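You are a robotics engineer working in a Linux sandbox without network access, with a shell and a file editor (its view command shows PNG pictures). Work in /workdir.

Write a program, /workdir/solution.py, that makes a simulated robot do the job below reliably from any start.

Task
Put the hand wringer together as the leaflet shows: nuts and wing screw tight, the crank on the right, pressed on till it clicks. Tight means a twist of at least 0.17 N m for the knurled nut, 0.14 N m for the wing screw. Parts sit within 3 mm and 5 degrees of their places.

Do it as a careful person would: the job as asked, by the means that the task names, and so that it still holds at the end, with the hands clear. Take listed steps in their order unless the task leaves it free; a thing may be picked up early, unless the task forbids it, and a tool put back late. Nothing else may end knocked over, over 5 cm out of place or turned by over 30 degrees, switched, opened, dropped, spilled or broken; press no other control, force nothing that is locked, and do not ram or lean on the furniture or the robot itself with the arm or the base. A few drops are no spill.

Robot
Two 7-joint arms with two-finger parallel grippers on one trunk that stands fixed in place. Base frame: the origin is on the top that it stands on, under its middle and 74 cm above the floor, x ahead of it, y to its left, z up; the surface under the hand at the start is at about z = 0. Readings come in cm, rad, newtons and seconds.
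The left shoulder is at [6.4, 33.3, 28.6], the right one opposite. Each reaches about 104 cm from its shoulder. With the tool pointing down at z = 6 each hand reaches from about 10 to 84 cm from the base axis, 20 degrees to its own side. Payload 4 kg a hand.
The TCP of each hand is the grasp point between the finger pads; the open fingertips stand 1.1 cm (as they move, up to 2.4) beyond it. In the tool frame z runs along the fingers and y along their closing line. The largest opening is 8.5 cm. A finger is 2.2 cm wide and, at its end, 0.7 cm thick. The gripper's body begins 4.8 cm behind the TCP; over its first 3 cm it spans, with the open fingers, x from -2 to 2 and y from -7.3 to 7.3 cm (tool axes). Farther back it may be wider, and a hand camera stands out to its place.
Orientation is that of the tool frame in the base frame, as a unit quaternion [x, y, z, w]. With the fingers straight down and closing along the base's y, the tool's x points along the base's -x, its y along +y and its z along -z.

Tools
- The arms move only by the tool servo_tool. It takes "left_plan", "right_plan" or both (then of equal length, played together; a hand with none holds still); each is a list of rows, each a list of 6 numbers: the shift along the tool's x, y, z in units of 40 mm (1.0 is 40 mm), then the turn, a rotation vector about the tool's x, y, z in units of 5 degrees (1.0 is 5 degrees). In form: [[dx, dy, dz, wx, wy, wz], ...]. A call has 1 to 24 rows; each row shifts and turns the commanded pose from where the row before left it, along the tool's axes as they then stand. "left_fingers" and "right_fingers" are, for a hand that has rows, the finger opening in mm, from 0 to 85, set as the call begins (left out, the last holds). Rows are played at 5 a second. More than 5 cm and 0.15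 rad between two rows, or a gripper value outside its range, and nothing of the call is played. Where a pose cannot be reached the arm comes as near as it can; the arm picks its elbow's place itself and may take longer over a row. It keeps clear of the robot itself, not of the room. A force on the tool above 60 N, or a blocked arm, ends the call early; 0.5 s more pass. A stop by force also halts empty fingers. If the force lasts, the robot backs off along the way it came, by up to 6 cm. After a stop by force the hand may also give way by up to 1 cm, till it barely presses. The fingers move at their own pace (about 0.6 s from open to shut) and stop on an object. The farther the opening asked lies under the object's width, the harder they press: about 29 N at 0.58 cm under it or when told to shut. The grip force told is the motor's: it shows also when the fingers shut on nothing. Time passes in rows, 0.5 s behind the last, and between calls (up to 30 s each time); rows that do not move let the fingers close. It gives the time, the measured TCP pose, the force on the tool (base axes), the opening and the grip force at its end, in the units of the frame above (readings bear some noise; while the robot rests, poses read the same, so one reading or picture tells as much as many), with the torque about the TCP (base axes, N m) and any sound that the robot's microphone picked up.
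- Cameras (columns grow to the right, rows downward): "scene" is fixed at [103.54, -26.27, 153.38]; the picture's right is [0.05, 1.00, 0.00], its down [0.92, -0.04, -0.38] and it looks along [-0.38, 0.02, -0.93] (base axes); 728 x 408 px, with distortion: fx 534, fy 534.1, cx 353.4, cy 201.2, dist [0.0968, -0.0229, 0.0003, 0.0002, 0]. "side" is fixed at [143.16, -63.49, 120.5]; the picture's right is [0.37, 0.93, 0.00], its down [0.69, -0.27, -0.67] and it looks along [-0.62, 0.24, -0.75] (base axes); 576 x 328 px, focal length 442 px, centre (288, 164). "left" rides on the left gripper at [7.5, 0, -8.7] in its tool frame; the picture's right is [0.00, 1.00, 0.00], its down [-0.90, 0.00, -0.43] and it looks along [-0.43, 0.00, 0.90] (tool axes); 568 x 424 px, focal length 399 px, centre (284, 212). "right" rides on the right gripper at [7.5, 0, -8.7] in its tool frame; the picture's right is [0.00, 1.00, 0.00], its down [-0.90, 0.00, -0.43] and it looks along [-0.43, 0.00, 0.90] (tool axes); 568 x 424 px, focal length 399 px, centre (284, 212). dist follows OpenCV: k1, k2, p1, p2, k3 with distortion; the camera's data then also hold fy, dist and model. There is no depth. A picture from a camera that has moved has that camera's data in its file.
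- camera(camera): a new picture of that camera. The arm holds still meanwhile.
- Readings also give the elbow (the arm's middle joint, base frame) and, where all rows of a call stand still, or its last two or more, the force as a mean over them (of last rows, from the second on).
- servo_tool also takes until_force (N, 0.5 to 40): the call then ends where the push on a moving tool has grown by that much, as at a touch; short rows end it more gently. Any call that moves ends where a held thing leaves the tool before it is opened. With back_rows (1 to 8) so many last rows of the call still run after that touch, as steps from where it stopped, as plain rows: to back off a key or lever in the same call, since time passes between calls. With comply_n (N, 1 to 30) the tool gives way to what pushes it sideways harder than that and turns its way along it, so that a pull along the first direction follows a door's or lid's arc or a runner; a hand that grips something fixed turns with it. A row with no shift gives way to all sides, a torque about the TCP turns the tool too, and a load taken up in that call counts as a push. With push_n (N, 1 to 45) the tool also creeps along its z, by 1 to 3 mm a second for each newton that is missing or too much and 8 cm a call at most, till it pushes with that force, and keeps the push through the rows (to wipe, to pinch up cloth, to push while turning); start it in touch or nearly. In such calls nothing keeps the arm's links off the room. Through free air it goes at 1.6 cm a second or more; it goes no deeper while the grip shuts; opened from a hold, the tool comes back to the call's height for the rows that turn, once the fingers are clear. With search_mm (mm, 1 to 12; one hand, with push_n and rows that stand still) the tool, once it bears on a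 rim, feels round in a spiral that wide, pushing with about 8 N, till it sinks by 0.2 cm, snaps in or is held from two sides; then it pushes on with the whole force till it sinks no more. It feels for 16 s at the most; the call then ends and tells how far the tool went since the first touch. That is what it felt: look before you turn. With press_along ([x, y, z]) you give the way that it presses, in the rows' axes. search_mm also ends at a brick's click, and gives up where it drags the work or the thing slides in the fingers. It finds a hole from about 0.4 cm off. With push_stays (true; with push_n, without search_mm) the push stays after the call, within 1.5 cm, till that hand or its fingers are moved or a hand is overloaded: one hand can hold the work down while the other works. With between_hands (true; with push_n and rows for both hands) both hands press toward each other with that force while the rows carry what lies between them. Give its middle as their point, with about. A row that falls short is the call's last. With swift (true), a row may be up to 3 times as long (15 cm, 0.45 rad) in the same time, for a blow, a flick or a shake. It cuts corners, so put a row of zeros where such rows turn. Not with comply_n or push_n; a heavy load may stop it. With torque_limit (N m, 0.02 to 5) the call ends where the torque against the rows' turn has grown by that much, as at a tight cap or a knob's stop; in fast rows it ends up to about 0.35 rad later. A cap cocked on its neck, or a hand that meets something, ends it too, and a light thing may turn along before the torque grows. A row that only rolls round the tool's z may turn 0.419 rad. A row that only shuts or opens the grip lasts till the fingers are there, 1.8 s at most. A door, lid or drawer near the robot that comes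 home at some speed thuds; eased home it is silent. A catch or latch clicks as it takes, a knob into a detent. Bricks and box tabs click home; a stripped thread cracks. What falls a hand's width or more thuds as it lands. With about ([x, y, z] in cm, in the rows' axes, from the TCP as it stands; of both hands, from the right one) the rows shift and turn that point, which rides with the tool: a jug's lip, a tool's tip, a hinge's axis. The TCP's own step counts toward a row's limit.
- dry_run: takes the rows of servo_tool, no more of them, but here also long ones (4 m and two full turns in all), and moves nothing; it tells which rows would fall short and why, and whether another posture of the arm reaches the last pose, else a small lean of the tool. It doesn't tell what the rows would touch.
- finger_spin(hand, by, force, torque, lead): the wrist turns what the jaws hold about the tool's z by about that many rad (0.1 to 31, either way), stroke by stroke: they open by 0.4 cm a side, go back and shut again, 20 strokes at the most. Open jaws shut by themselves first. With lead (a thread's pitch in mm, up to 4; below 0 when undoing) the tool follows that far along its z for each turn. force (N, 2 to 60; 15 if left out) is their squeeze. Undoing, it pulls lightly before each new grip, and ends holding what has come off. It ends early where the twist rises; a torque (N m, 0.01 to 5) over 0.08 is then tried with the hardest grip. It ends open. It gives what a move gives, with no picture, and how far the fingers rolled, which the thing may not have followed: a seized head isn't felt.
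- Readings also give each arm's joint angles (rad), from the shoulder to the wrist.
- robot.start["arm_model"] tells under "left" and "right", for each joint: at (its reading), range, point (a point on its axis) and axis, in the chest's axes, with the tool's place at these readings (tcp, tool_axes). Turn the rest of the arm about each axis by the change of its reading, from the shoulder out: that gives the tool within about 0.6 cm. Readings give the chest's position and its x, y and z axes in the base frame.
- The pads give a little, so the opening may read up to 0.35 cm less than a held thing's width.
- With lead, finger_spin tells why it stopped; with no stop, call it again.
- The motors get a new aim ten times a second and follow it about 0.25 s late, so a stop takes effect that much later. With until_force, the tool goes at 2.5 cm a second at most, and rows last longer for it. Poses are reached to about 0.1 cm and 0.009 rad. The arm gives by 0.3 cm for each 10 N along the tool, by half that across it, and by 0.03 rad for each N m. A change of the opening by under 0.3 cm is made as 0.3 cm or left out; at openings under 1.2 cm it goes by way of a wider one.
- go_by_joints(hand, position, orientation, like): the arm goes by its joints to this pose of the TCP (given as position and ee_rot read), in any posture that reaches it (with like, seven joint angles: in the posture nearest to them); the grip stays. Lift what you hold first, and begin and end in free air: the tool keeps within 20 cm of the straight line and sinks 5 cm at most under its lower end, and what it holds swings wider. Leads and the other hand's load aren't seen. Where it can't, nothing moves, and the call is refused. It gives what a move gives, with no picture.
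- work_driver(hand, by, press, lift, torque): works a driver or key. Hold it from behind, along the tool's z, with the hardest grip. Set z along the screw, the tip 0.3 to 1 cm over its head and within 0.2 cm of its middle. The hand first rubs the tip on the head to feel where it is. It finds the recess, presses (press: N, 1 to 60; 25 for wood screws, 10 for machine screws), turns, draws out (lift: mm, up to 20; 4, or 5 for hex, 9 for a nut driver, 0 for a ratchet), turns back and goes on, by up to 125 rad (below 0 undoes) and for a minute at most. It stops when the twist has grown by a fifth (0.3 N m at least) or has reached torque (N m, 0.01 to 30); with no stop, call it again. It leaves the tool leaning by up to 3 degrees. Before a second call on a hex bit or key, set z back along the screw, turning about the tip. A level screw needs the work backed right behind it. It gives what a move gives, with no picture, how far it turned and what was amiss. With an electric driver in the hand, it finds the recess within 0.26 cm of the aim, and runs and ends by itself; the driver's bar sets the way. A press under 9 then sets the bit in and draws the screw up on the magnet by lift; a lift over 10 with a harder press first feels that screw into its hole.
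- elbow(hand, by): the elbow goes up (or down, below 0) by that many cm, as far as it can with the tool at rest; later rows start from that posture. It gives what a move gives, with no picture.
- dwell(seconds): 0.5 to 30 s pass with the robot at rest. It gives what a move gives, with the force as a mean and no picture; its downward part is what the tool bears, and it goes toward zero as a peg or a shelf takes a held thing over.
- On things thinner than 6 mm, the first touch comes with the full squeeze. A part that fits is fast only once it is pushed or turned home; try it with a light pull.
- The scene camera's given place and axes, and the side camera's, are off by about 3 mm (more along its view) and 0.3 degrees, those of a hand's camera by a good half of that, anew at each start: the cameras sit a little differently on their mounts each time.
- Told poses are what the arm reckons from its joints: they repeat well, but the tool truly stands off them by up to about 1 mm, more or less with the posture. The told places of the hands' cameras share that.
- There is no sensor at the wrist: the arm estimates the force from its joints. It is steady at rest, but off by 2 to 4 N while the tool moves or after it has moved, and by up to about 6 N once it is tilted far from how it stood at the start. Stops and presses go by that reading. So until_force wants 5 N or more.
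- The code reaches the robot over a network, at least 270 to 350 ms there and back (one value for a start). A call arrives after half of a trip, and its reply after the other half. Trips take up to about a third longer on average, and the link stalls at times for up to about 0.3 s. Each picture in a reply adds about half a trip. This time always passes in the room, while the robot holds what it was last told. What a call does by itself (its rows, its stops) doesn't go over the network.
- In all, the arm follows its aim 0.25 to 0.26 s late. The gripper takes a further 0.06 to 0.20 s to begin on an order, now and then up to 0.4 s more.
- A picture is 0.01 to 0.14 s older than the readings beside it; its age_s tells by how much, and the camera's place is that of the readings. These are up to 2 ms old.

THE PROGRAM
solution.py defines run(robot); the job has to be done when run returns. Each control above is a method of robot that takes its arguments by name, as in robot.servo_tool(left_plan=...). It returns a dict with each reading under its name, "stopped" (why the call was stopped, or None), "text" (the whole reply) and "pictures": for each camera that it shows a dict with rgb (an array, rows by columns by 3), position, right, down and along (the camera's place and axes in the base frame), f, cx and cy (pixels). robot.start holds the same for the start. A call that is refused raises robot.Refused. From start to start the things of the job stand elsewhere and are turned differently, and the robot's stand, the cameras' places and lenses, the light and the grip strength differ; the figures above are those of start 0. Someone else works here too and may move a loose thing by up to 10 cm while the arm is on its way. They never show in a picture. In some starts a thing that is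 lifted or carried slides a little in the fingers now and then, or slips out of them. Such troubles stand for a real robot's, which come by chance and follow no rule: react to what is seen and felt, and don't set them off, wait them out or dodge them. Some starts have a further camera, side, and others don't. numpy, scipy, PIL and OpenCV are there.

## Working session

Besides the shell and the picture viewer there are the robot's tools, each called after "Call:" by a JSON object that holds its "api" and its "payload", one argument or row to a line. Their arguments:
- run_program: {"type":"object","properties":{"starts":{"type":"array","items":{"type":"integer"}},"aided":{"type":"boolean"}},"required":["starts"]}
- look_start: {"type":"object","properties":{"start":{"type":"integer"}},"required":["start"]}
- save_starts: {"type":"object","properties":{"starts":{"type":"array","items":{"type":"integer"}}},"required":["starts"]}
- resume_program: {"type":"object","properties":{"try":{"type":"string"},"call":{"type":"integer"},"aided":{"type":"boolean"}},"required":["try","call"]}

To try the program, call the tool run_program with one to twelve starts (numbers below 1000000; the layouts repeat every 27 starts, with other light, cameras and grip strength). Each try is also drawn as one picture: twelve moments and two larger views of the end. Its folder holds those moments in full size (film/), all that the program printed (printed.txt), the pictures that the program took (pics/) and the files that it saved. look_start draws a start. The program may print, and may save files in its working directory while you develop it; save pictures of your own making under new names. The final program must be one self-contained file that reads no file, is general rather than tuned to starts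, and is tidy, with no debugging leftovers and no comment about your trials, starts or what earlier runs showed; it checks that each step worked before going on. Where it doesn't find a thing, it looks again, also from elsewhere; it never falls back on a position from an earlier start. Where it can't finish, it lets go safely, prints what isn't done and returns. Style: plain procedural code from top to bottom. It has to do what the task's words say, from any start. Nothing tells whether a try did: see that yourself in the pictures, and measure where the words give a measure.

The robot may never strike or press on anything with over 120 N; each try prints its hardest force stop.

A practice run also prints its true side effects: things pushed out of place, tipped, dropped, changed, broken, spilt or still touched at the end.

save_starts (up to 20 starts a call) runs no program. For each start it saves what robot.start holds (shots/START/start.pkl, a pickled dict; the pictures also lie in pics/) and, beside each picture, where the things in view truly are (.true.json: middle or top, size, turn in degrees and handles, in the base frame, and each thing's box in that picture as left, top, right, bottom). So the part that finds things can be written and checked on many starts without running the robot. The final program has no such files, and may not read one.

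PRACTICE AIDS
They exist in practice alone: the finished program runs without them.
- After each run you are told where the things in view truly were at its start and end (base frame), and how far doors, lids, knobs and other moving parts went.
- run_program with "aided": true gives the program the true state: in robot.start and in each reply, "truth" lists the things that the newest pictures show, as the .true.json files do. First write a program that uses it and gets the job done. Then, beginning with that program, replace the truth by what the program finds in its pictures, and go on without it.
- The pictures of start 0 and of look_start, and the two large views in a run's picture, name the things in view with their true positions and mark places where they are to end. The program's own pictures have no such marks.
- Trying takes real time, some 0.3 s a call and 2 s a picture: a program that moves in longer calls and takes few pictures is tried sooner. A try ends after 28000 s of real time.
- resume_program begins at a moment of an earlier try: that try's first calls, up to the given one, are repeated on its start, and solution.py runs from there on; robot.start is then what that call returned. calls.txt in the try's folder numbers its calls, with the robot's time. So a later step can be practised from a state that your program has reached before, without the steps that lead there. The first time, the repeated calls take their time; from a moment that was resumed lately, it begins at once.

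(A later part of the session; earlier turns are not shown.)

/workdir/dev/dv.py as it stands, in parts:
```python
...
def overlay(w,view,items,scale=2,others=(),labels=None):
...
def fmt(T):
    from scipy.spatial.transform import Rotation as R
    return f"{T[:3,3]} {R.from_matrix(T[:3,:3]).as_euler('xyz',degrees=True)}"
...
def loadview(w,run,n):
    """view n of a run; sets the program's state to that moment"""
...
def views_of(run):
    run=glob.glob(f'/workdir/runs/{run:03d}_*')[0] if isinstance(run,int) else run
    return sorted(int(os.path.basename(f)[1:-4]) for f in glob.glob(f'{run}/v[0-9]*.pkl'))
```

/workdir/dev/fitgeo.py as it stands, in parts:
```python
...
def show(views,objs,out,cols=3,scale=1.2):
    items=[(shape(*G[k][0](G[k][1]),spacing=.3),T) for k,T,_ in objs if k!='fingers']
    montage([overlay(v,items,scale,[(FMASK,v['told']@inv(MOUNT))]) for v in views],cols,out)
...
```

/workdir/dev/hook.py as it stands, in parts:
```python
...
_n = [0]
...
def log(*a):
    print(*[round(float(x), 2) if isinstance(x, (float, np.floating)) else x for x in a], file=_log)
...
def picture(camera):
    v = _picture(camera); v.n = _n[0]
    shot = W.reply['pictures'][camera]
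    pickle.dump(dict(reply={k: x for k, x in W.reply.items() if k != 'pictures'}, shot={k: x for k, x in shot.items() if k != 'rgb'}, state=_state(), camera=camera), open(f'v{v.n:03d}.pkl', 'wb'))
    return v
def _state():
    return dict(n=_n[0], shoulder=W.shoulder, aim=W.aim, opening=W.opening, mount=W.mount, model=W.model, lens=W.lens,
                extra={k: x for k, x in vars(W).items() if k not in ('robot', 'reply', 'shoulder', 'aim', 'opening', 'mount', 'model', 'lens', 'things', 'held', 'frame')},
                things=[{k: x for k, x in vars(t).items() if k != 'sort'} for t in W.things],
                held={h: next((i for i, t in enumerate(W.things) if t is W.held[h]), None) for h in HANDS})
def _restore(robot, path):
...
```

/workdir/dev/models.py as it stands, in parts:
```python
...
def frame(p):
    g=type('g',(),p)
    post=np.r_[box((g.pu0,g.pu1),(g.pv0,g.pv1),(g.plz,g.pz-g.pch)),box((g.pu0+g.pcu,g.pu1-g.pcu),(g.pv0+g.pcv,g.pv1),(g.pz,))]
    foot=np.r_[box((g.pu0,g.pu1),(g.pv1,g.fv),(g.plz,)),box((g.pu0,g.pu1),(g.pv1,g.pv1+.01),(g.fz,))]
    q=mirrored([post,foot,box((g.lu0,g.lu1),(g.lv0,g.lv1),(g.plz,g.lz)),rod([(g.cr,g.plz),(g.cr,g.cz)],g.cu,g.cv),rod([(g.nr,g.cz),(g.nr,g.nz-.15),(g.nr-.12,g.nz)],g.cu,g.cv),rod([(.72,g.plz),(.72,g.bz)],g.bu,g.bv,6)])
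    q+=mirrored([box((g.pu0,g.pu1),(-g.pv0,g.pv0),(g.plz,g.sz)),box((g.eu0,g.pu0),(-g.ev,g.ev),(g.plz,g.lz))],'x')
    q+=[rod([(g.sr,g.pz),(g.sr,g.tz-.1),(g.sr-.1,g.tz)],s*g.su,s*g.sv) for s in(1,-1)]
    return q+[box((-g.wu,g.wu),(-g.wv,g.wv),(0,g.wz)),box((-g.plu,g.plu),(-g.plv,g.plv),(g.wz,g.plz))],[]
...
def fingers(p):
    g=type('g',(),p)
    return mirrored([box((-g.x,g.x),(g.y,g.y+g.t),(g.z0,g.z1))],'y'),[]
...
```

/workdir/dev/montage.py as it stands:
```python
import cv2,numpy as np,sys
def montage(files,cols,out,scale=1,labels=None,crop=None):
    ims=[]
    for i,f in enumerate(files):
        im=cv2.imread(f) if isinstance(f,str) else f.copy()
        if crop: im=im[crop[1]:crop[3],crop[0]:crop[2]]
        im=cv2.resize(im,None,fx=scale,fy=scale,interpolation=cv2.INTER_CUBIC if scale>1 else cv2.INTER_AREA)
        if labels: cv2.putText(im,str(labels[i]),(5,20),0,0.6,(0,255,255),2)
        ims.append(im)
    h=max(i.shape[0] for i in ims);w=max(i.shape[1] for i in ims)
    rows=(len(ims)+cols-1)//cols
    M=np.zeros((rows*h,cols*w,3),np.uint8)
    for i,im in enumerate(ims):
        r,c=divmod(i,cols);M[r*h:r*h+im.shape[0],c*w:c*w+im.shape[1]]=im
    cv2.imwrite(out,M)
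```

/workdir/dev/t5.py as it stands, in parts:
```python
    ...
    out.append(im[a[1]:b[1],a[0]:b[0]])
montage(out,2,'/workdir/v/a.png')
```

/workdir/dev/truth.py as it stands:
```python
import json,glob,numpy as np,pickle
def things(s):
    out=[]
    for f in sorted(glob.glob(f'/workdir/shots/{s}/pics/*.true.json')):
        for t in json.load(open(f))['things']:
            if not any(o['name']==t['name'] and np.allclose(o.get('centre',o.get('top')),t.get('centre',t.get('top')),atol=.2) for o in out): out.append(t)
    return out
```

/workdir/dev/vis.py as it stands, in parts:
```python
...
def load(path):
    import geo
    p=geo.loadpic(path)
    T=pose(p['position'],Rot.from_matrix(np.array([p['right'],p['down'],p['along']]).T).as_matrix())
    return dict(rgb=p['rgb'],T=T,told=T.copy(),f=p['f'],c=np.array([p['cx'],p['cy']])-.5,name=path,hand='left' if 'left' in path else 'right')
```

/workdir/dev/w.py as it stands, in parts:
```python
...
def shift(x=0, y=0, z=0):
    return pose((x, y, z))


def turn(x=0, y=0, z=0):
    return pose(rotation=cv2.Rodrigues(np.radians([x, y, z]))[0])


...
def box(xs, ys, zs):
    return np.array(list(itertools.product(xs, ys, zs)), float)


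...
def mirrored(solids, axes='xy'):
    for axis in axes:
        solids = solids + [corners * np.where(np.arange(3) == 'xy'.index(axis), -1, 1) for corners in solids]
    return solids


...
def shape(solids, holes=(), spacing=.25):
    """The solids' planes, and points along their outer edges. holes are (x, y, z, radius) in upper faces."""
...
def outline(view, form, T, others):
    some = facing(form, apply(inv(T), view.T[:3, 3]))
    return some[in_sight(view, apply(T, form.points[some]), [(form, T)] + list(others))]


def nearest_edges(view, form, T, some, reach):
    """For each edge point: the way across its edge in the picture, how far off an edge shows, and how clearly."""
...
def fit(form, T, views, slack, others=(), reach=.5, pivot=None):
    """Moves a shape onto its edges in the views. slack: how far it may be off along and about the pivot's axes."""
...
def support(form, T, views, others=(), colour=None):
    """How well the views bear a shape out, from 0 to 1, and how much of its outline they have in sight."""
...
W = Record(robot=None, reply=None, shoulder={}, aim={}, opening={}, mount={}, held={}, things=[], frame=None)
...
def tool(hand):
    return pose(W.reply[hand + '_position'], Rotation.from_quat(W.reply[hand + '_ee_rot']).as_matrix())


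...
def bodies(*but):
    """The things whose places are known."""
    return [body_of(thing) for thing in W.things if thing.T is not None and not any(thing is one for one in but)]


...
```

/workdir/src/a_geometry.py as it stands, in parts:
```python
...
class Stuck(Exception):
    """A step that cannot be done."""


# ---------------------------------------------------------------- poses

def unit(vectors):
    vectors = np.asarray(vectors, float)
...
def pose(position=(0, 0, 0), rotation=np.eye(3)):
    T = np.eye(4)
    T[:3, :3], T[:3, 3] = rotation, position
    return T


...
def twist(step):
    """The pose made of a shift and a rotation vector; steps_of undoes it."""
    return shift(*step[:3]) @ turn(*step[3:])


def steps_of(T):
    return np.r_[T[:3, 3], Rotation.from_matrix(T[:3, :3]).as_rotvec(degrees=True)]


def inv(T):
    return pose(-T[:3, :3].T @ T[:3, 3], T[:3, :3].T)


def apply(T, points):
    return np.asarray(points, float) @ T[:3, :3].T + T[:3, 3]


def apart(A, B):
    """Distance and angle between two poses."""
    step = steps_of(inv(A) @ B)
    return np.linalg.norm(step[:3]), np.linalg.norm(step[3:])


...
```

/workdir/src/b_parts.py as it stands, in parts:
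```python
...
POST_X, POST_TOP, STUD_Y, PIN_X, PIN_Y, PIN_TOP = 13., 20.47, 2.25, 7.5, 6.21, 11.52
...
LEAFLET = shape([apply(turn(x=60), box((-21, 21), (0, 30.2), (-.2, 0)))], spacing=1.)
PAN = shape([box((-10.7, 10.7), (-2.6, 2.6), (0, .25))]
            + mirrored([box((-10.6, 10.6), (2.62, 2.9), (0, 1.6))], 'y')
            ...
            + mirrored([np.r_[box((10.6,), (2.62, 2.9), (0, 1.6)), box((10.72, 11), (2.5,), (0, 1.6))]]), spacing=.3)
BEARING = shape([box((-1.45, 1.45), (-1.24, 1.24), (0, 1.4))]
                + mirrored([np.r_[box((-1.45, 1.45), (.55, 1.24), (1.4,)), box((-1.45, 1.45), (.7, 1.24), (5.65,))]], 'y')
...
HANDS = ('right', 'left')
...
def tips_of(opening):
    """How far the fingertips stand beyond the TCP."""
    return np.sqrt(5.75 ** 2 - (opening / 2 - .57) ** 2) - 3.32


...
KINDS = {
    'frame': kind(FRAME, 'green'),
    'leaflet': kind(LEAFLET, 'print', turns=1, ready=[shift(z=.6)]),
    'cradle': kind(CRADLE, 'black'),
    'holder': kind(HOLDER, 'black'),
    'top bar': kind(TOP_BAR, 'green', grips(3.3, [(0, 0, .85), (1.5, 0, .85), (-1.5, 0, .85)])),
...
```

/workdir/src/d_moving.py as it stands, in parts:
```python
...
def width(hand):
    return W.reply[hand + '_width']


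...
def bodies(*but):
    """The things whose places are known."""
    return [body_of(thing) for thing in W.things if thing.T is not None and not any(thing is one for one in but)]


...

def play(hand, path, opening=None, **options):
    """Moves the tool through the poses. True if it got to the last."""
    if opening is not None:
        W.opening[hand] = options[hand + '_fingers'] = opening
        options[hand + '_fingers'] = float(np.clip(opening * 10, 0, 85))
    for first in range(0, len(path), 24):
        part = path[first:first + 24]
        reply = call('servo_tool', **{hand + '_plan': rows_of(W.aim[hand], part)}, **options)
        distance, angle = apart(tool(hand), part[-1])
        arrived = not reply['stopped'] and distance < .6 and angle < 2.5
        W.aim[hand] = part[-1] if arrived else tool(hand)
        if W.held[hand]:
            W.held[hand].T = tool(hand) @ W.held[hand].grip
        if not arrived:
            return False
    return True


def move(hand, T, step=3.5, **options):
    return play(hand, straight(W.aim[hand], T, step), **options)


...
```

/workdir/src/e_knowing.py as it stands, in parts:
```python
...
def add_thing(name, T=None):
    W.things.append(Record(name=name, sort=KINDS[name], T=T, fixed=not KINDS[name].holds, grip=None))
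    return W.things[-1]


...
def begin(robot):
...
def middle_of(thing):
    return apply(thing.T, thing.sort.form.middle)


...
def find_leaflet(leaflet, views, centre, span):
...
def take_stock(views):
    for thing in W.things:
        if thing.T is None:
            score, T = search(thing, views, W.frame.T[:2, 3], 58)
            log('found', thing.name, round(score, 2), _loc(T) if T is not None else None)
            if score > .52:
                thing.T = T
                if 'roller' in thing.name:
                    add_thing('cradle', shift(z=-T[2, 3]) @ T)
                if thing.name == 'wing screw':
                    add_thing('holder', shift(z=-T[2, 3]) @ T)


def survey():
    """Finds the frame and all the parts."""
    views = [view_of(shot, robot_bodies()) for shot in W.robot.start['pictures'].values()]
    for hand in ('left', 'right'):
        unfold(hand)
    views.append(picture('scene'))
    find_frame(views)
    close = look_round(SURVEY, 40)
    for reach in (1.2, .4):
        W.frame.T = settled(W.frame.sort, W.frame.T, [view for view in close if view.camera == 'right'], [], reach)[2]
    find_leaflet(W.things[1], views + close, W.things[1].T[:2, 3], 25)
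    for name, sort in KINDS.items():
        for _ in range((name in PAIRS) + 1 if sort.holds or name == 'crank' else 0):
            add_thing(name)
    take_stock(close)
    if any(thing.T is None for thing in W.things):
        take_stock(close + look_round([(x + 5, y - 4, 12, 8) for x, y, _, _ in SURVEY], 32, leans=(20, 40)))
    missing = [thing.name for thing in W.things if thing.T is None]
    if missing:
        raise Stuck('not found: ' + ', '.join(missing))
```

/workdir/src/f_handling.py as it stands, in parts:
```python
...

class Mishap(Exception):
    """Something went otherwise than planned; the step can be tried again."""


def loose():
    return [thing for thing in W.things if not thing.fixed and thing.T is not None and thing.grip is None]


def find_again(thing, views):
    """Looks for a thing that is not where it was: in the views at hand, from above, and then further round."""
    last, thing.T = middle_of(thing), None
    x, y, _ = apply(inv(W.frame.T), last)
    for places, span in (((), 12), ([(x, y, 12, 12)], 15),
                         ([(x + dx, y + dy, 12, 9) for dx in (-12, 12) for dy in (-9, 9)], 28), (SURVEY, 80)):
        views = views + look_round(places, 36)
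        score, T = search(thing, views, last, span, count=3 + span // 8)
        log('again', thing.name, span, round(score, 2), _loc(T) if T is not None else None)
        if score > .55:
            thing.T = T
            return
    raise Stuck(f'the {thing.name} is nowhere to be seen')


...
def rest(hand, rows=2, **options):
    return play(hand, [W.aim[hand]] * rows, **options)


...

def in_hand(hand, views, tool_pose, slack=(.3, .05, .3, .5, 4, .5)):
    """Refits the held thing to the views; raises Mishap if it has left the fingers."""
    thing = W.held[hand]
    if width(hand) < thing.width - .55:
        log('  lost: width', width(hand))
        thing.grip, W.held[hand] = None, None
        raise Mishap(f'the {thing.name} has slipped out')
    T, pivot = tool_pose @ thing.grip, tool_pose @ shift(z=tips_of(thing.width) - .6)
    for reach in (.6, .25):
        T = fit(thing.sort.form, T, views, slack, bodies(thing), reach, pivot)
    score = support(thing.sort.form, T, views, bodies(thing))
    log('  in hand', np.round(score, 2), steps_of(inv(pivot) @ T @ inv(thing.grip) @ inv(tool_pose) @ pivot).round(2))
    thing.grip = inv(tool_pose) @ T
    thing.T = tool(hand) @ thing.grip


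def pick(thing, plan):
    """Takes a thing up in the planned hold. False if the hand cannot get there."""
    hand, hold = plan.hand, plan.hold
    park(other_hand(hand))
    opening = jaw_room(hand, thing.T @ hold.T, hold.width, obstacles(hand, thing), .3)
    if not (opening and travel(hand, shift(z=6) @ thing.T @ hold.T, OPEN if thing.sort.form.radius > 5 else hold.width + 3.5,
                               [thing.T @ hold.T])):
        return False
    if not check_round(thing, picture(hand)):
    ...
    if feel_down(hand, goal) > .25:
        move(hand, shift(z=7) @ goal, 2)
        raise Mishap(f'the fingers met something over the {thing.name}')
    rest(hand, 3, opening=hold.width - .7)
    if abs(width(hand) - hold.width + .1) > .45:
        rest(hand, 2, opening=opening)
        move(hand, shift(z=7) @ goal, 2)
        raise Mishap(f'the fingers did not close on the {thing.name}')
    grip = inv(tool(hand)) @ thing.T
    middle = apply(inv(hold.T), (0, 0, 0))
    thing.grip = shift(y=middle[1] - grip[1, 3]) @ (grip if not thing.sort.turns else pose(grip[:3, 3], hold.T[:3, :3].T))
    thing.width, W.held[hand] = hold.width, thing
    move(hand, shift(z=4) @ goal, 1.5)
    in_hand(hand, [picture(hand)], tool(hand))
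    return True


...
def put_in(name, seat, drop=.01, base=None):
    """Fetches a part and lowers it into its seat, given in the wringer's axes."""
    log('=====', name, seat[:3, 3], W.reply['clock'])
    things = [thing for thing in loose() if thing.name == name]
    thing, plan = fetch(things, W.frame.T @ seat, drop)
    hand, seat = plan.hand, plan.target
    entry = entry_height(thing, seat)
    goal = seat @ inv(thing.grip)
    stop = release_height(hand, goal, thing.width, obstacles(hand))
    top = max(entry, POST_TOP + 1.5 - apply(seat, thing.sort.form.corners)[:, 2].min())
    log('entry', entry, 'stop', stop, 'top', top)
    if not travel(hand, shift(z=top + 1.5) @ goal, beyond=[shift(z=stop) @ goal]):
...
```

```bash
cd /workdir; grep -v '^found' runs/011_start2/log.txt | sed -n '/=====/,$p' | cut -c1-260; head -5 runs/011_start2/calls.txt | cut -c1-200; tail -3 runs/011_start2/calls.txt | cut -c1-200
```

```text
===== drip pan [0.  0.  5.4] 56.8
plan drip pan right 0.0 [ 33.04 -20.39   2.19] [-179.93   -0.03    1.04]
#35 89.9 servo_tool {'left_plan': 18} [ 38.05 -39.56  37.79] [ 179.78   -0.29 -149.97] F[1.6, 0.6, -0.4] w8.53 g0.0 
#37 95.8 servo_tool {'right_plan': 23, 'right_fingers': 85.0} [ 33.05 -20.33   8.19] [-179.98   -0.08    1.18] F[0.2, -1.0, 0.9] w8.53 g0.2 
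#38 camera {'camera': 'right'} [110s] 
  check short roller 0.79 0.21 [ 0.03  0.02  0.   -0.    0.02 -0.24]
  check drip pan 0.94 0.79 [ 0.22  0.26 -0.02  0.01 -0.04  0.05]
  check pressure bar 0.0 0.0 [0. 0. 0. 0. 0. 0.]
  check knurled nut 0.89 0.33 [-0.   -0.01 -0.    0.    0.02  0.2 ]
  check knurled nut 0.89 0.34 [-0.01 -0.02 -0.    0.    0.02  0.09]
#39 97.5 servo_tool {'right_plan': 2, 'right_fingers': 72.0} [ 33.27 -20.1    4.85] [-179.98   -0.08    1.04] F[0.8, -0.2, 1.6] w7.24 g0.0 
#40 99.5 servo_tool {'right_plan': 6, 'until_force': 7} [ 33.25 -20.1    2.23] [-179.98   -0.08    1.04] F[0.6, 0.1, 2.2] w7.21 g0.1 
#41 101.6 servo_tool {'right_plan': 3, 'right_fingers': 51.0} [ 33.25 -20.11   2.27] [179.91  -0.12   1.04] F[0.4, -0.1, 2.9] w5.81 g39.0 
#42 103.0 servo_tool {'right_plan': 3} [ 33.24 -20.12   6.19] [179.91  -0.12   1.04] F[-0.5, -0.2, -1.4] w5.81 g39.5 
#43 camera {'camera': 'right'} [117s] 
  in hand [0.83 0.49] [ 0.    0.01  0.09  0.16  0.05 -0.15]
entry 1.44 stop 0.0 top 16.44
#45 109.7 servo_tool {'right_plan': 24} [ 3.32 -5.3  27.87] [ 179.94    0.31 -148.58] F[0.9, 0.6, -0.2] w5.81 g39.4 
#46 111.6 servo_tool {'right_plan': 5} [-0.05 -0.02 25.86] [179.88   0.04 179.91] F[0.7, 0.1, -0.5] w5.81 g38.9 
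#48 116.1 servo_tool {'left_plan': 17, 'left_fingers': 85.0} [ 12.89 -15.44  32.75] [153.56 -37.7  174.63] F[-0.1, 1.0, 2.9] w8.53 g0.0 
#49 camera {'camera': 'left'} [134s] 
#50 camera {'camera': 'right'} [135s] 
  on frame right [0. 0.] [ 0. -0. -0.  0.  0.  0.]
#51 camera {'camera': 'left'} [136s] 
  on frame left [0.86 0.76] [ 0.07 -0.01 -0.21 -0.14  0.09  0.04]
  in hand [0.72 0.52] [-0.27  0.06 -0.37  0.89 -0.05  0.08]
#52 119.7 servo_tool {'right_plan': 6} [-0.27 -0.09 24.  ] [179.22   0.13 179.91] F[1.4, -0.9, -0.7] w5.81 g38.8 
#53 125.3 servo_tool {'right_plan': 24, 'until_force': 7} [-0.29 -0.11 13.42] [179.22   0.13 179.91] F[1.2, 0.6, 0.9] w5.81 g39.1 
#54 128.1 servo_tool {'right_plan': 10, 'until_force': 7} [-0.17 -0.11  9.04] [179.17   0.24 179.9 ] F[0.8, -0.1, -0.4] w5.81 g39.1 
#55 camera {'camera': 'right'} [149s] 
  on frame right [0.91 0.06] [-0.08 -0.03 -0.15 -0.06 -0.02 -0.09]
#56 camera {'camera': 'left'} [150s] 
  on frame left [0.87 0.65] [ 0.07 -0.03 -0.2  -0.07  0.1   0.03]
  in hand [0.83 0.73] [ 0.17 -0.17  0.33  1.25 -0.8  -0.04]
  error [-0.02  0.13 -0.13 -1.41  1.01  0.1 ]
#57 131.0 servo_tool {'right_plan': 5} [-0.16 -0.14  9.22] [177.76  -0.84 179.92] F[-0.2, -0.7, -0.2] w5.81 g39.3 
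#58 camera {'camera': 'right'} [153s] 
  on frame right [0.83 0.07] [-0.06 -0.01 -0.09 -0.04 -0.   -0.03]
#59 camera {'camera': 'left'} [155s] 
  on frame left [0.88 0.64] [ 0.06 -0.03 -0.19 -0.08  0.1   0.03]
  in hand [0.91 0.71] [-0.13  0.16 -0.01  2.21  0.44  0.11]
  error [ 0.12 -0.04  0.02 -2.23 -0.5  -0.08]
#60 133.9 servo_tool {'right_plan': 5} [-0.25 -0.26  9.26] [175.79  -0.3  179.76] F[0.3, -0.3, 0.4] w5.81 g38.6 
#61 camera {'camera': 'right'} [158s] 
  on frame right [0.94 0.08] [-0.07 -0.   -0.18 -0.02  0.02 -0.05]
#62 camera {'camera': 'left'} [159s] 
  on frame left [0.88 0.63] [ 0.06 -0.02 -0.19 -0.07  0.09  0.02]
  in hand [0.91 0.7 ] [ 0.03 -0.06  0.02  0.87  0.15 -0.03]
  error [ 0.02  0.11  0.13 -1.15 -0.07 -0.16]
#63 136.6 servo_tool {'right_plan': 4} [-0.19 -0.21  9.18] [174.67  -0.28 179.76] F[0.0, 0.5, -0.7] w5.81 g38.3 
#64 138.9 servo_tool {'right_plan': 7, 'until_force': 6} [-0.25 -0.26  8.07] [174.67  -0.28 179.76] F[0.3, 0.3, 0.1] w5.81 g39.3 stopped in row 7 (right hand): the force on the tool changed by as much as was asked; the commanded pose now lies on the row's line
  short 0.48
#65 camera {'camera': 'right'} [165s] 
  on frame right [0.91 0.08] [-0.1  -0.01 -0.13 -0.09 -0.07 -0.1 ]
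#66 camera {'camera': 'left'} [166s] 
  on frame left [0.88 0.61] [ 0.07 -0.04 -0.18 -0.05  0.1   0.02]
  in hand [0.9  0.64] [ 0.01  0.02 -0.01  0.29 -0.06  0.01]
#67 141.6 servo_tool {'right_plan': 3, 'right_fingers': 66.0} [-0.25 -0.26  8.07] [174.67  -0.28 179.76] F[0.7, -0.4, 1.2] w6.6 g0.0 
#68 143.3 servo_tool {'right_plan': 5} [-0.22 -0.24 13.13] [174.77  -0.23 179.76] F[1.4, 0.1, -0.1] w6.6 g0.0 
#69 camera {'camera': 'right'} [170s] 
  on frame right [0.91 0.25] [-0.07 -0.02 -0.14 -0.11 -0.04 -0.09]
#70 camera {'camera': 'left'} [171s] 
  on frame left [0.87 0.67] [ 0.07 -0.02 -0.2  -0.1   0.09  0.03]
  sits drip pan 0.93 0.8 [-0.03  0.2   0.21  4.85 -0.11 -0.15] [ 0.03 -0.2   5.61] [  4.85  -0.1  179.85]
#71 146.9 servo_tool {'right_plan': 8} [-0.17 -0.2  27.88] [174.77  -0.23 179.76] F[0.7, 0.6, -0.1] w6.6 g0.0 
===== bearing block [-13.     0.     7.86] 146.9
plan bearing block right 2.0 [10.04 17.45  6.49] [ 179.97   23.89 -116.39]
#73 151.5 servo_tool {'left_plan': 17} [ 38.05 -39.56  37.87] [ 179.87   -0.05 -149.62] F[-1.4, -0.8, -1.3] w8.53 g0.1 
#75 155.0 servo_tool {'right_plan': 12, 'right_fingers': 64.0} [10.03 17.5  12.59] [-179.78   23.82 -115.71] F[1.5, 0.1, 2.9] w6.32 g0.1 
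#76 camera {'camera': 'right'} [181s] 
  check bearing block 0.97 0.7 [-0.06 -0.05 -0.04  0.09  0.03  0.  ]
  check bearing block 0.98 0.72 [-0.06 -0.05 -0.04  0.09  0.02 -0.01]
#77 157.2 servo_tool {'right_plan': 2, 'right_fingers': 43.0} [ 9.96 17.45  9.01] [-179.84   23.94 -116.07] F[0.0, 0.7, 1.7] w4.32 g0.1 
#78 159.2 servo_tool {'right_plan': 6, 'until_force': 7} [ 9.94 17.43  6.54] [-179.84   23.94 -116.07] F[1.9, -0.3, 2.5] w4.32 g0.0 
#79 161.0 servo_tool {'right_plan': 3, 'right_fingers': 22.0} [ 9.93 17.43  6.54] [-179.96   23.96 -116.1 ] F[2.0, -0.2, 2.6] w2.92 g38.9 
#80 162.3 servo_tool {'right_plan': 3} [ 9.95 17.4  10.5 ] [-179.87   23.6  -115.96] F[0.0, 0.4, 1.4] w2.18 g0.9 stopped in row 3 (right hand): the held thing left the tool; the commanded pose is now the measured one
#81 camera {'camera': 'right'} [188s] 
  lost: width 2.18
1 7.9 s go_by_joints
2 15.7 s go_by_joints
3 16.0 s camera
4 19.4 s dry_run
5 22.7 s servo_tool
79 161.0 s servo_tool
80 162.3 s servo_tool
81 162.6 s camera
```

```bash
cd /workdir && cat runs/011_start2/printed.txt | head -5; ls runs/011_start2/pics | grep png | tr '\n' ' '; cat > dev/show.py <<'E'
from dv import *
import w
from w import *
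# show.py RUN scale n n n : views with the state's bodies
run=[r for r in glob.glob('/workdir/runs/*') if os.path.basename(r).startswith(sys.argv[1])][0];sc=float(sys.argv[2]);out=[]
raw='raw' in sys.argv
for n in [int(a) for a in sys.argv[3:] if a.isdigit()]:
    v=loadview(w,run,n)
    im=overlay(w,v,[] if raw else bodies(),sc);cv2.putText(im,str(n),(5,20),0,.7,(0,255,255),2);out.append(im)
montage(out,min(len(out),3 if sc<1.3 else 2),'/workdir/v/a.png')
E
python3 dev/show.py 011 1 raw 43 55 56 70 76 81
```

```text
Traceback (most recent call last):
000_left.png 000_right.png 000_scene.png 000_side.png 005_scene.png 009_right.png 012_right.png 016_right.png 019_right.png 023_right.png 026_right.png 032_left.png 036_left.png 040_left.png 041_scene.png 048_right.png 054_right.png 062_left.png 063_right.png 064_left.png 069_right.png 070_left.png 072_right.png 073_left.png 076_right.png 077_left.png 080_right.png 081_left.png 085_right.png 086_left.png 093_right.png 099_right.png 
```

View /workdir/v/a.png

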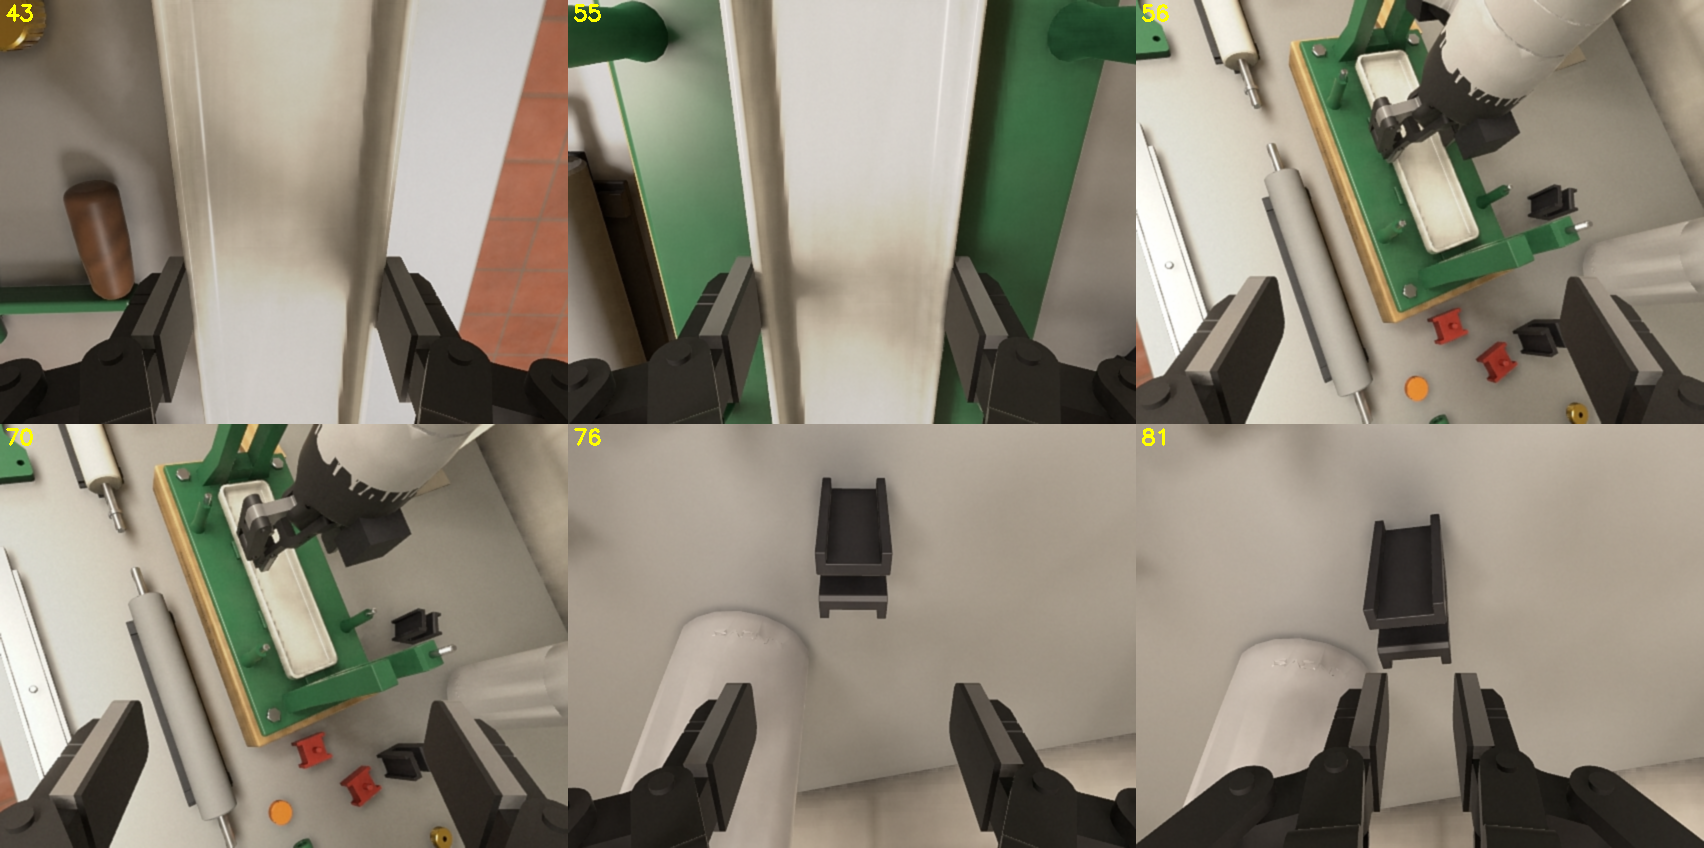

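```bash
cd /workdir && cat > dev/dimfit.py <<'E'
from dv import *
import w
from w import *
from scipy.optimize import minimize
def score(form,T,v,others=()):
    some=outline(v,form,T,others)
    if len(some)<4: return 0,0
    _,off,wt=nearest_edges(v,form,T,some,2.5)
    return (wt*np.exp(-.5*(off/.8)**2)).sum(),len(some)
def dimfit(make,p,obs,steps=(.16,.08,.04,.02),free=None):
    """obs: list of [view,T,slack,others]"""
    p=dict(p)
    def total(q):
        f=make(**q);r=np.array([score(f,o[1],o[0],o[3]) for o in obs]);return np.mean(r[:,0]/np.maximum(r[:,1],1))
    for st in steps:
        f=make(**p)
        for o in obs: o[1]=fit(f,o[1],[o[0]],o[2],o[3],.3)
        best=total(p)
        for k in free or p:
            for d in (st,-st):
                while True:
                    q={**p,k:p[k]+d}
                    try: s=total(q)
                    except Exception: break
                    if s<=best: break
                    p,best=q,s
        print(st,round(best,3),{k:round(v,2) for k,v in p.items()})
    return p
E
cat > dev/t5.py <<'E'
from dimfit import *
def make(a=11,b=2.9,h=1.6,t=.28,c=.4,k=.1,f=.25):
    return shape(mirrored([np.r_[box((c-a,a-c),(b-t,b),(h,)),box((c-a+k,a-c-k),(b-t-k,b-k),(0,))]],'y')
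      +mirrored([np.r_[box((a-t,a),(c-b,b-c),(h,)),box((a-t-k,a-k),(c-b+k,b-c-k),(0,))]],'x')
      +[box((t+k+.03-a,a-t-k-.03),(t+k+.03-b,b-t-k-.03),(0,f))],spacing=.3)
obs=[]
run='/workdir/runs/011_start2'
v=loadview(w,run,43);P=[t for t in W.things if t.name=='drip pan'][0];G=P.grip
for n in (43,55,50):
    v=loadview(w,run,n);obs.append([v,tool('right')@G,(.001,.03,.1,.05,.3,.2),[]])
v=loadview(w,run,43);T0=shift(z=-3.92)@tool('right')@G
for n in (38,21,26):
    v=loadview(w,run,n);obs.append([v,T0,(.2,.2,.03,.1,.1,1),[]])
import truth
for r in ('010_start9','010_start20','010_start6'):
    s=int(r.split('start')[1]);r='/workdir/runs/'+r
    t=[t for t in truth.things(s) if t['name']=='drip pan'][0];T=shift(*t['centre'][:2])@turn(z=t['yaw'])
    for n in views_of(r)[6:8]: obs.append([loadview(w,r,n),T,(.2,.2,.03,.1,.1,1),[]])
p=dimfit(make,dict(a=11,b=2.9,h=1.6,t=.28,c=.4,k=.1,f=.25),obs,free='tkfa')
montage([overlay(w,o[0],[(make(**p),o[1])],1.5) for o in obs[:4]],2,'/workdir/v/a.png')
E
cd dev; python3 t5.py
```

```text
0.16 0.455 {'a': 11, 'b': 2.9, 'h': 1.6, 't': 0.28, 'c': 0.4, 'k': 0.26, 'f': 0.41}
0.08 0.485 {'a': 11, 'b': 2.9, 'h': 1.6, 't': 0.28, 'c': 0.4, 'k': 0.26, 'f': 0.41}
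0.04 0.487 {'a': 11, 'b': 2.9, 'h': 1.6, 't': 0.28, 'c': 0.4, 'k': 0.26, 'f': 0.45}
0.02 0.497 {'a': 10.98, 'b': 2.9, 'h': 1.6, 't': 0.26, 'c': 0.4, 'k': 0.26, 'f': 0.43}
```

View /workdir/v/a.png

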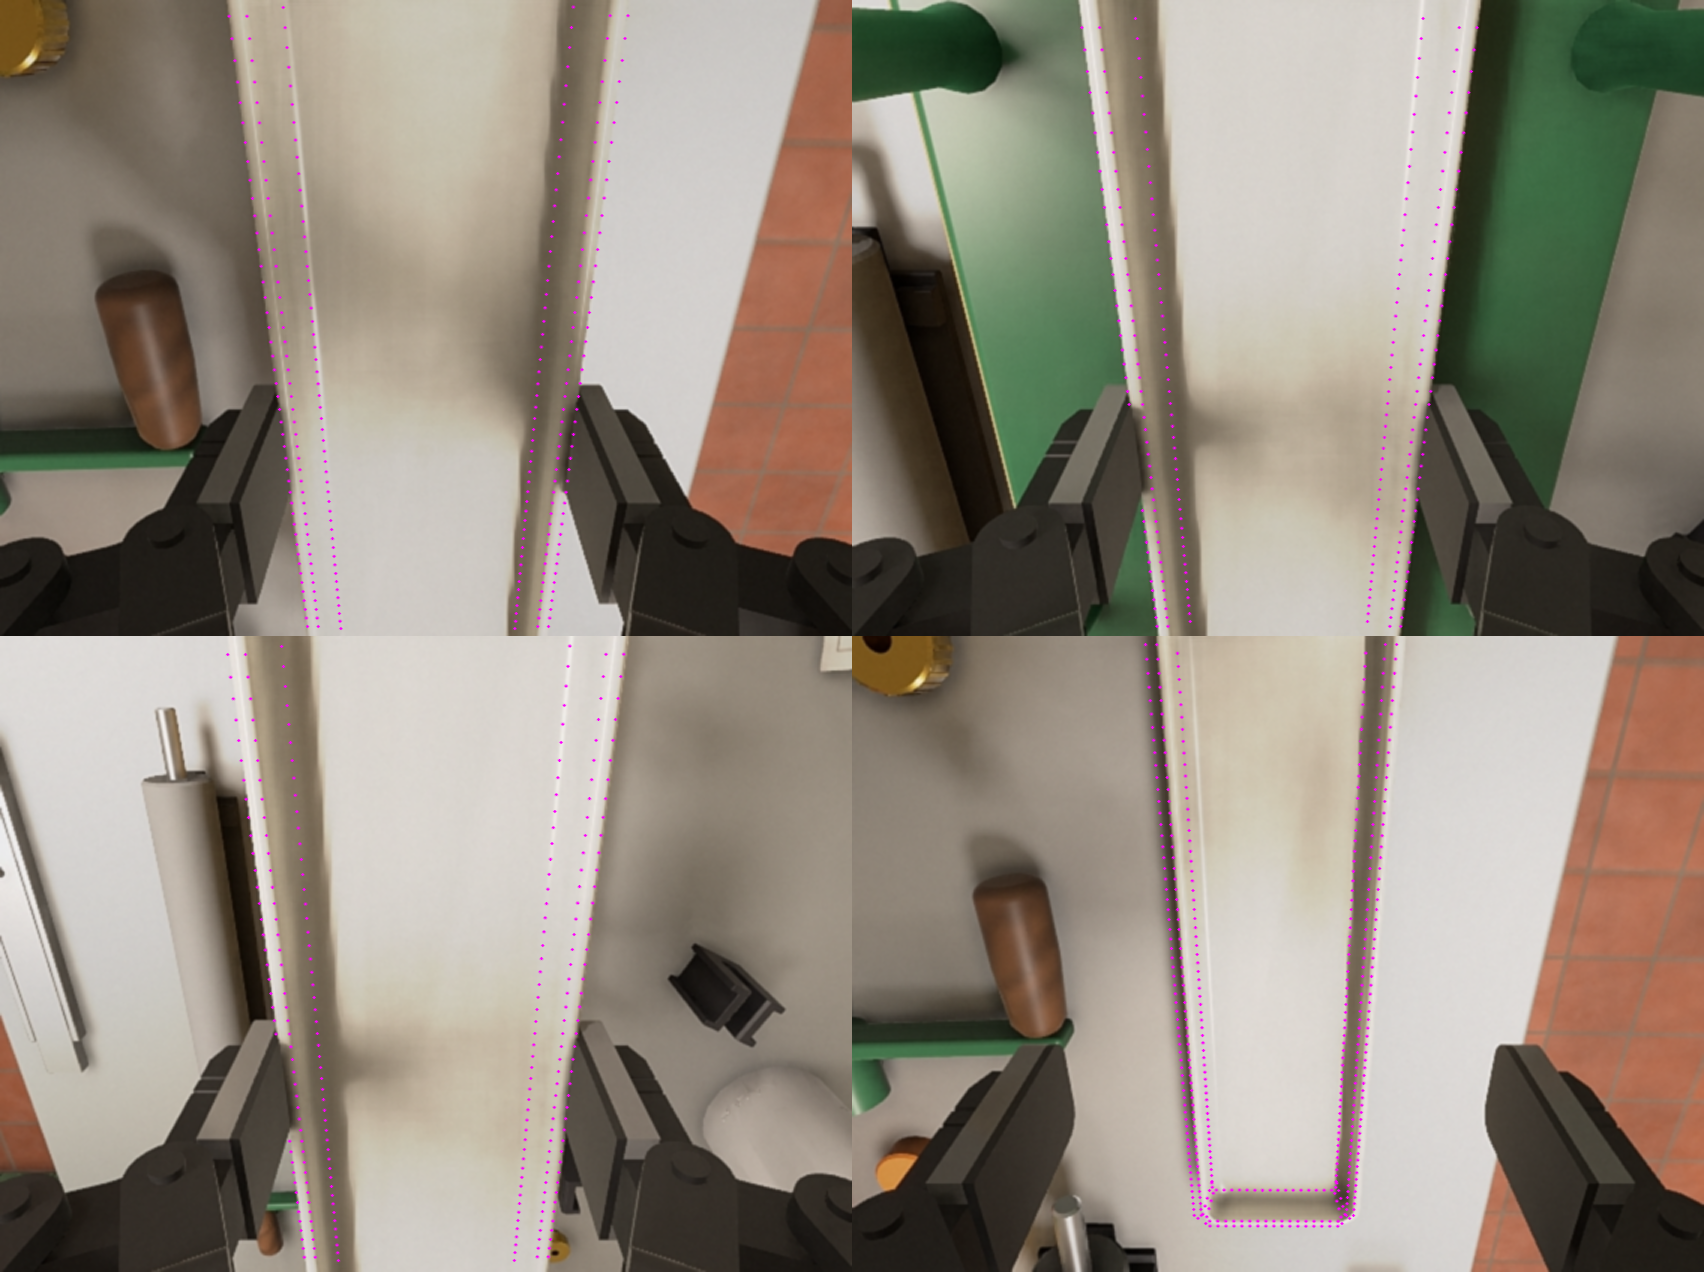

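```bash
cd /workdir && python3 - <<'E'
p='src/b_parts.py';s=open(p).read()
i=s.index("PAN = shape");j=s.index("BEARING = shape")
s=s[:i]+"""PAN = shape([box((-10.6, 10.6), (-2.55, 2.55), (0, .3))]
            + mirrored([np.r_[box((-10.6, 10.6), (2.64, 2.9), (1.6,)), box((-10.45, 10.45), (2.42, 2.68), (0,))]], 'y')
            + mirrored([np.r_[box((10.74, 11), (-2.5, 2.5), (1.6,)), box((10.52, 10.78), (-2.35, 2.35), (0,))]], 'x'),
            spacing=.3)
"""+s[j:]
open(p,'w').write(s)

p='src/a_geometry.py';s=open(p).read()
s=s.replace('''    """A step that cannot be done."""
''','''    """A step that cannot be done."""


class Mishap(Exception):
    """Something went otherwise than planned; the step can be tried again."""
''')
open(p,'w').write(s)

p='src/d_moving.py';s=open(p).read()
s=s.replace("""        if W.held[hand]:
            W.held[hand].T = tool(hand) @ W.held[hand].grip
        if not arrived:""","""        follow_load(hand)
        if not arrived:""")
s=s.replace('''def play(hand, path''','''def follow_load(hand):
    """Keeps track of the held thing; raises Mishap if it has left the fingers."""
    thing = W.held[hand]
    if thing:
        thing.T = tool(hand) @ thing.grip
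        if width(hand) < thing.width - .45 or 'left the tool' in str(W.reply['stopped']):
            thing.grip, thing.astray, W.held[hand] = None, True, None
            raise Mishap(f'the {thing.name} has slipped out of the fingers')


def play(hand, path''')
s=s.replace("if thing.T is not None and not any(","if thing.T is not None and not thing.astray and not any(")
open(p,'w').write(s)

p='src/e_knowing.py';s=open(p).read()
s=s.replace("fixed=not KINDS[name].holds, grip=None","fixed=not KINDS[name].holds, grip=None, astray=False")
s=s.replace("    find_leaflet(W.things[1], views + close","    log('frame', _dv.fmt(W.frame.T))\n    find_leaflet(W.things[1], views + close")
open(p,'w').write(s)

p='src/f_handling.py';s=open(p).read()
i=s.index("class Mishap");j=s.index("def loose")
s=s[:i]+s[j:]
s=s.replace("    last, thing.T = middle_of(thing), None\n","    last, thing.astray = middle_of(thing), True\n")
s=s.replace("""            thing.T = T
            return
    raise Stuck(f'the {thing.name} is nowhere""","""            thing.T, thing.astray = T, False
            return
    raise Stuck(f'the {thing.name} is nowhere""")
i=s.index("def in_hand");j=s.index("def pick(")
s=s[:i]+'''def in_hand(hand, views, tool_pose):
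    """Refits the held thing to the views, in the ways in which it can slide between the pads."""
    follow_load(hand)
    thing = W.held[hand]
    T, pivot = tool_pose @ thing.grip, tool_pose @ shift(z=tips_of(thing.width) - .6)
    for reach in (.6, .25):
        T = fit(thing.sort.form, T, views, (.3, 0, .2, 0, 3, 0), bodies(thing), reach, pivot)
    score = support(thing.sort.form, T, views, bodies(thing))
    log('  in hand', np.round(score, 2), steps_of(inv(pivot) @ T @ inv(thing.grip) @ inv(tool_pose) @ pivot).round(2))
    thing.grip = inv(tool_pose) @ T
    thing.T = tool(hand) @ thing.grip


'''+s[j:]
s=s.replace("""    thing = W.held[hand]
    rest(hand, 3, opening=thing.width + wider)
    thing.grip, W.held[hand] = None, None
""","""    thing, W.held[hand] = W.held[hand], None
    thing.grip = None
    rest(hand, 3, opening=thing.width + wider)
""")
s=s.replace("""    grip = inv(tool(hand)) @ thing.T
    middle = apply(inv(hold.T), (0, 0, 0))
    thing.grip = shift(y=middle[1] - grip[1, 3]) @ (grip if not thing.sort.turns else pose(grip[:3, 3], hold.T[:3, :3].T))
""","""    offset = steps_of(inv(tool(hand)) @ thing.T @ hold.T)
    thing.grip = twist(offset * (1, 0, 1, 0, 1, 0)) @ inv(hold.T)
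""")
s=s.replace("    log('=====', name, seat[:3, 3], W.reply['clock'])\n","")
s+='''
def regroup():
    """After a mishap: lifts empty hands clear and finds what has gone astray."""
    for hand in HANDS:
        W.aim[hand] = tool(hand)
        if not W.held[hand] and W.aim[hand][2, 3] < 12:
            move(hand, shift(z=6) @ W.aim[hand], 2)
    for thing in W.things:
        if thing.astray:
            find_again(thing, [])


def attempt(step, *arguments):
    for _ in range(6):
        try:
            return step(*arguments)
        except Mishap as mishap:
            log('MISHAP', mishap)
            last = mishap
            regroup()
    raise Stuck(last)

'''
open(p,'w').write(s)
E
cat > src/z_run.py <<'E'

# ---------------------------------------------------------------- the job

ENDS = (-1, 1)
STEPS = ([(put_in, 'drip pan', shift(z=5.4))]
         + [(put_in, 'bearing block', shift(end * POST_X, 0, 7.86), 4) for end in ENDS]
         + [(put_in, 'long roller', shift(z=9.8)), (put_in, 'short roller', shift(z=13.4))]
         + [(put_in, 'pressure block', shift(end * POST_X, 0, 13.9), 2.5) for end in ENDS]
         + [(put_in, 'spring', shift(end * POST_X, 0, 15.68), .8) for end in ENDS]
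         + [(put_in, 'pressure bar', shift(z=17.88)), (put_in, 'thrust pad', shift(z=18.78)),
            (put_in, 'top bar', shift(z=POST_TOP))])


def run(robot):
    begin(robot)
    survey()
    for step in STEPS:
        attempt(*step)
E
cat > dev/x_a.py <<'E'
def run(robot):
    import json
    cfg = json.load(open('/workdir/dev/cfg.json'))
    if robot.start['clock'] > 0:
        _restore(robot, f"/workdir/runs/{cfg['resume']}")
        for h in HANDS:
            if apart(W.aim[h], tool(h))[0] > .3: W.aim[h] = tool(h)
    else:
        begin(robot)
        survey()
        W.step = 0
    while W.step < min(len(STEPS), cfg.get('until', 99)):
        pickle.dump(_state(), open(f's{W.step}.pkl', 'wb'))
        log('=====', W.step, STEPS[W.step][1], 'call', _n[0], 'clock', W.reply['clock'], f'cpu {time.process_time():.0f} wall {time.time() - _t0:.0f}')
        attempt(*STEPS[W.step])
        W.step += 1
    pickle.dump(_state(), open(f's{W.step}.pkl', 'wb'))
    log('===== end', W.step, 'call', _n[0])
E
echo '{}' > dev/cfg.json; sed -i 's/^            if k == .dry_run.:/            if k == "camera": pass\n            elif k == "dry_run":/' dev/hook.py
sed -i "s/    v = _picture(camera); v.n = _n\[0\]/    v = _picture(camera); v.n = _n[0]; print(f'p{v.n}', end='', file=_log)/" dev/hook.py
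dev/build.sh x_a; cd dev; python3 -c "import w"
```

```text
(no output)
```

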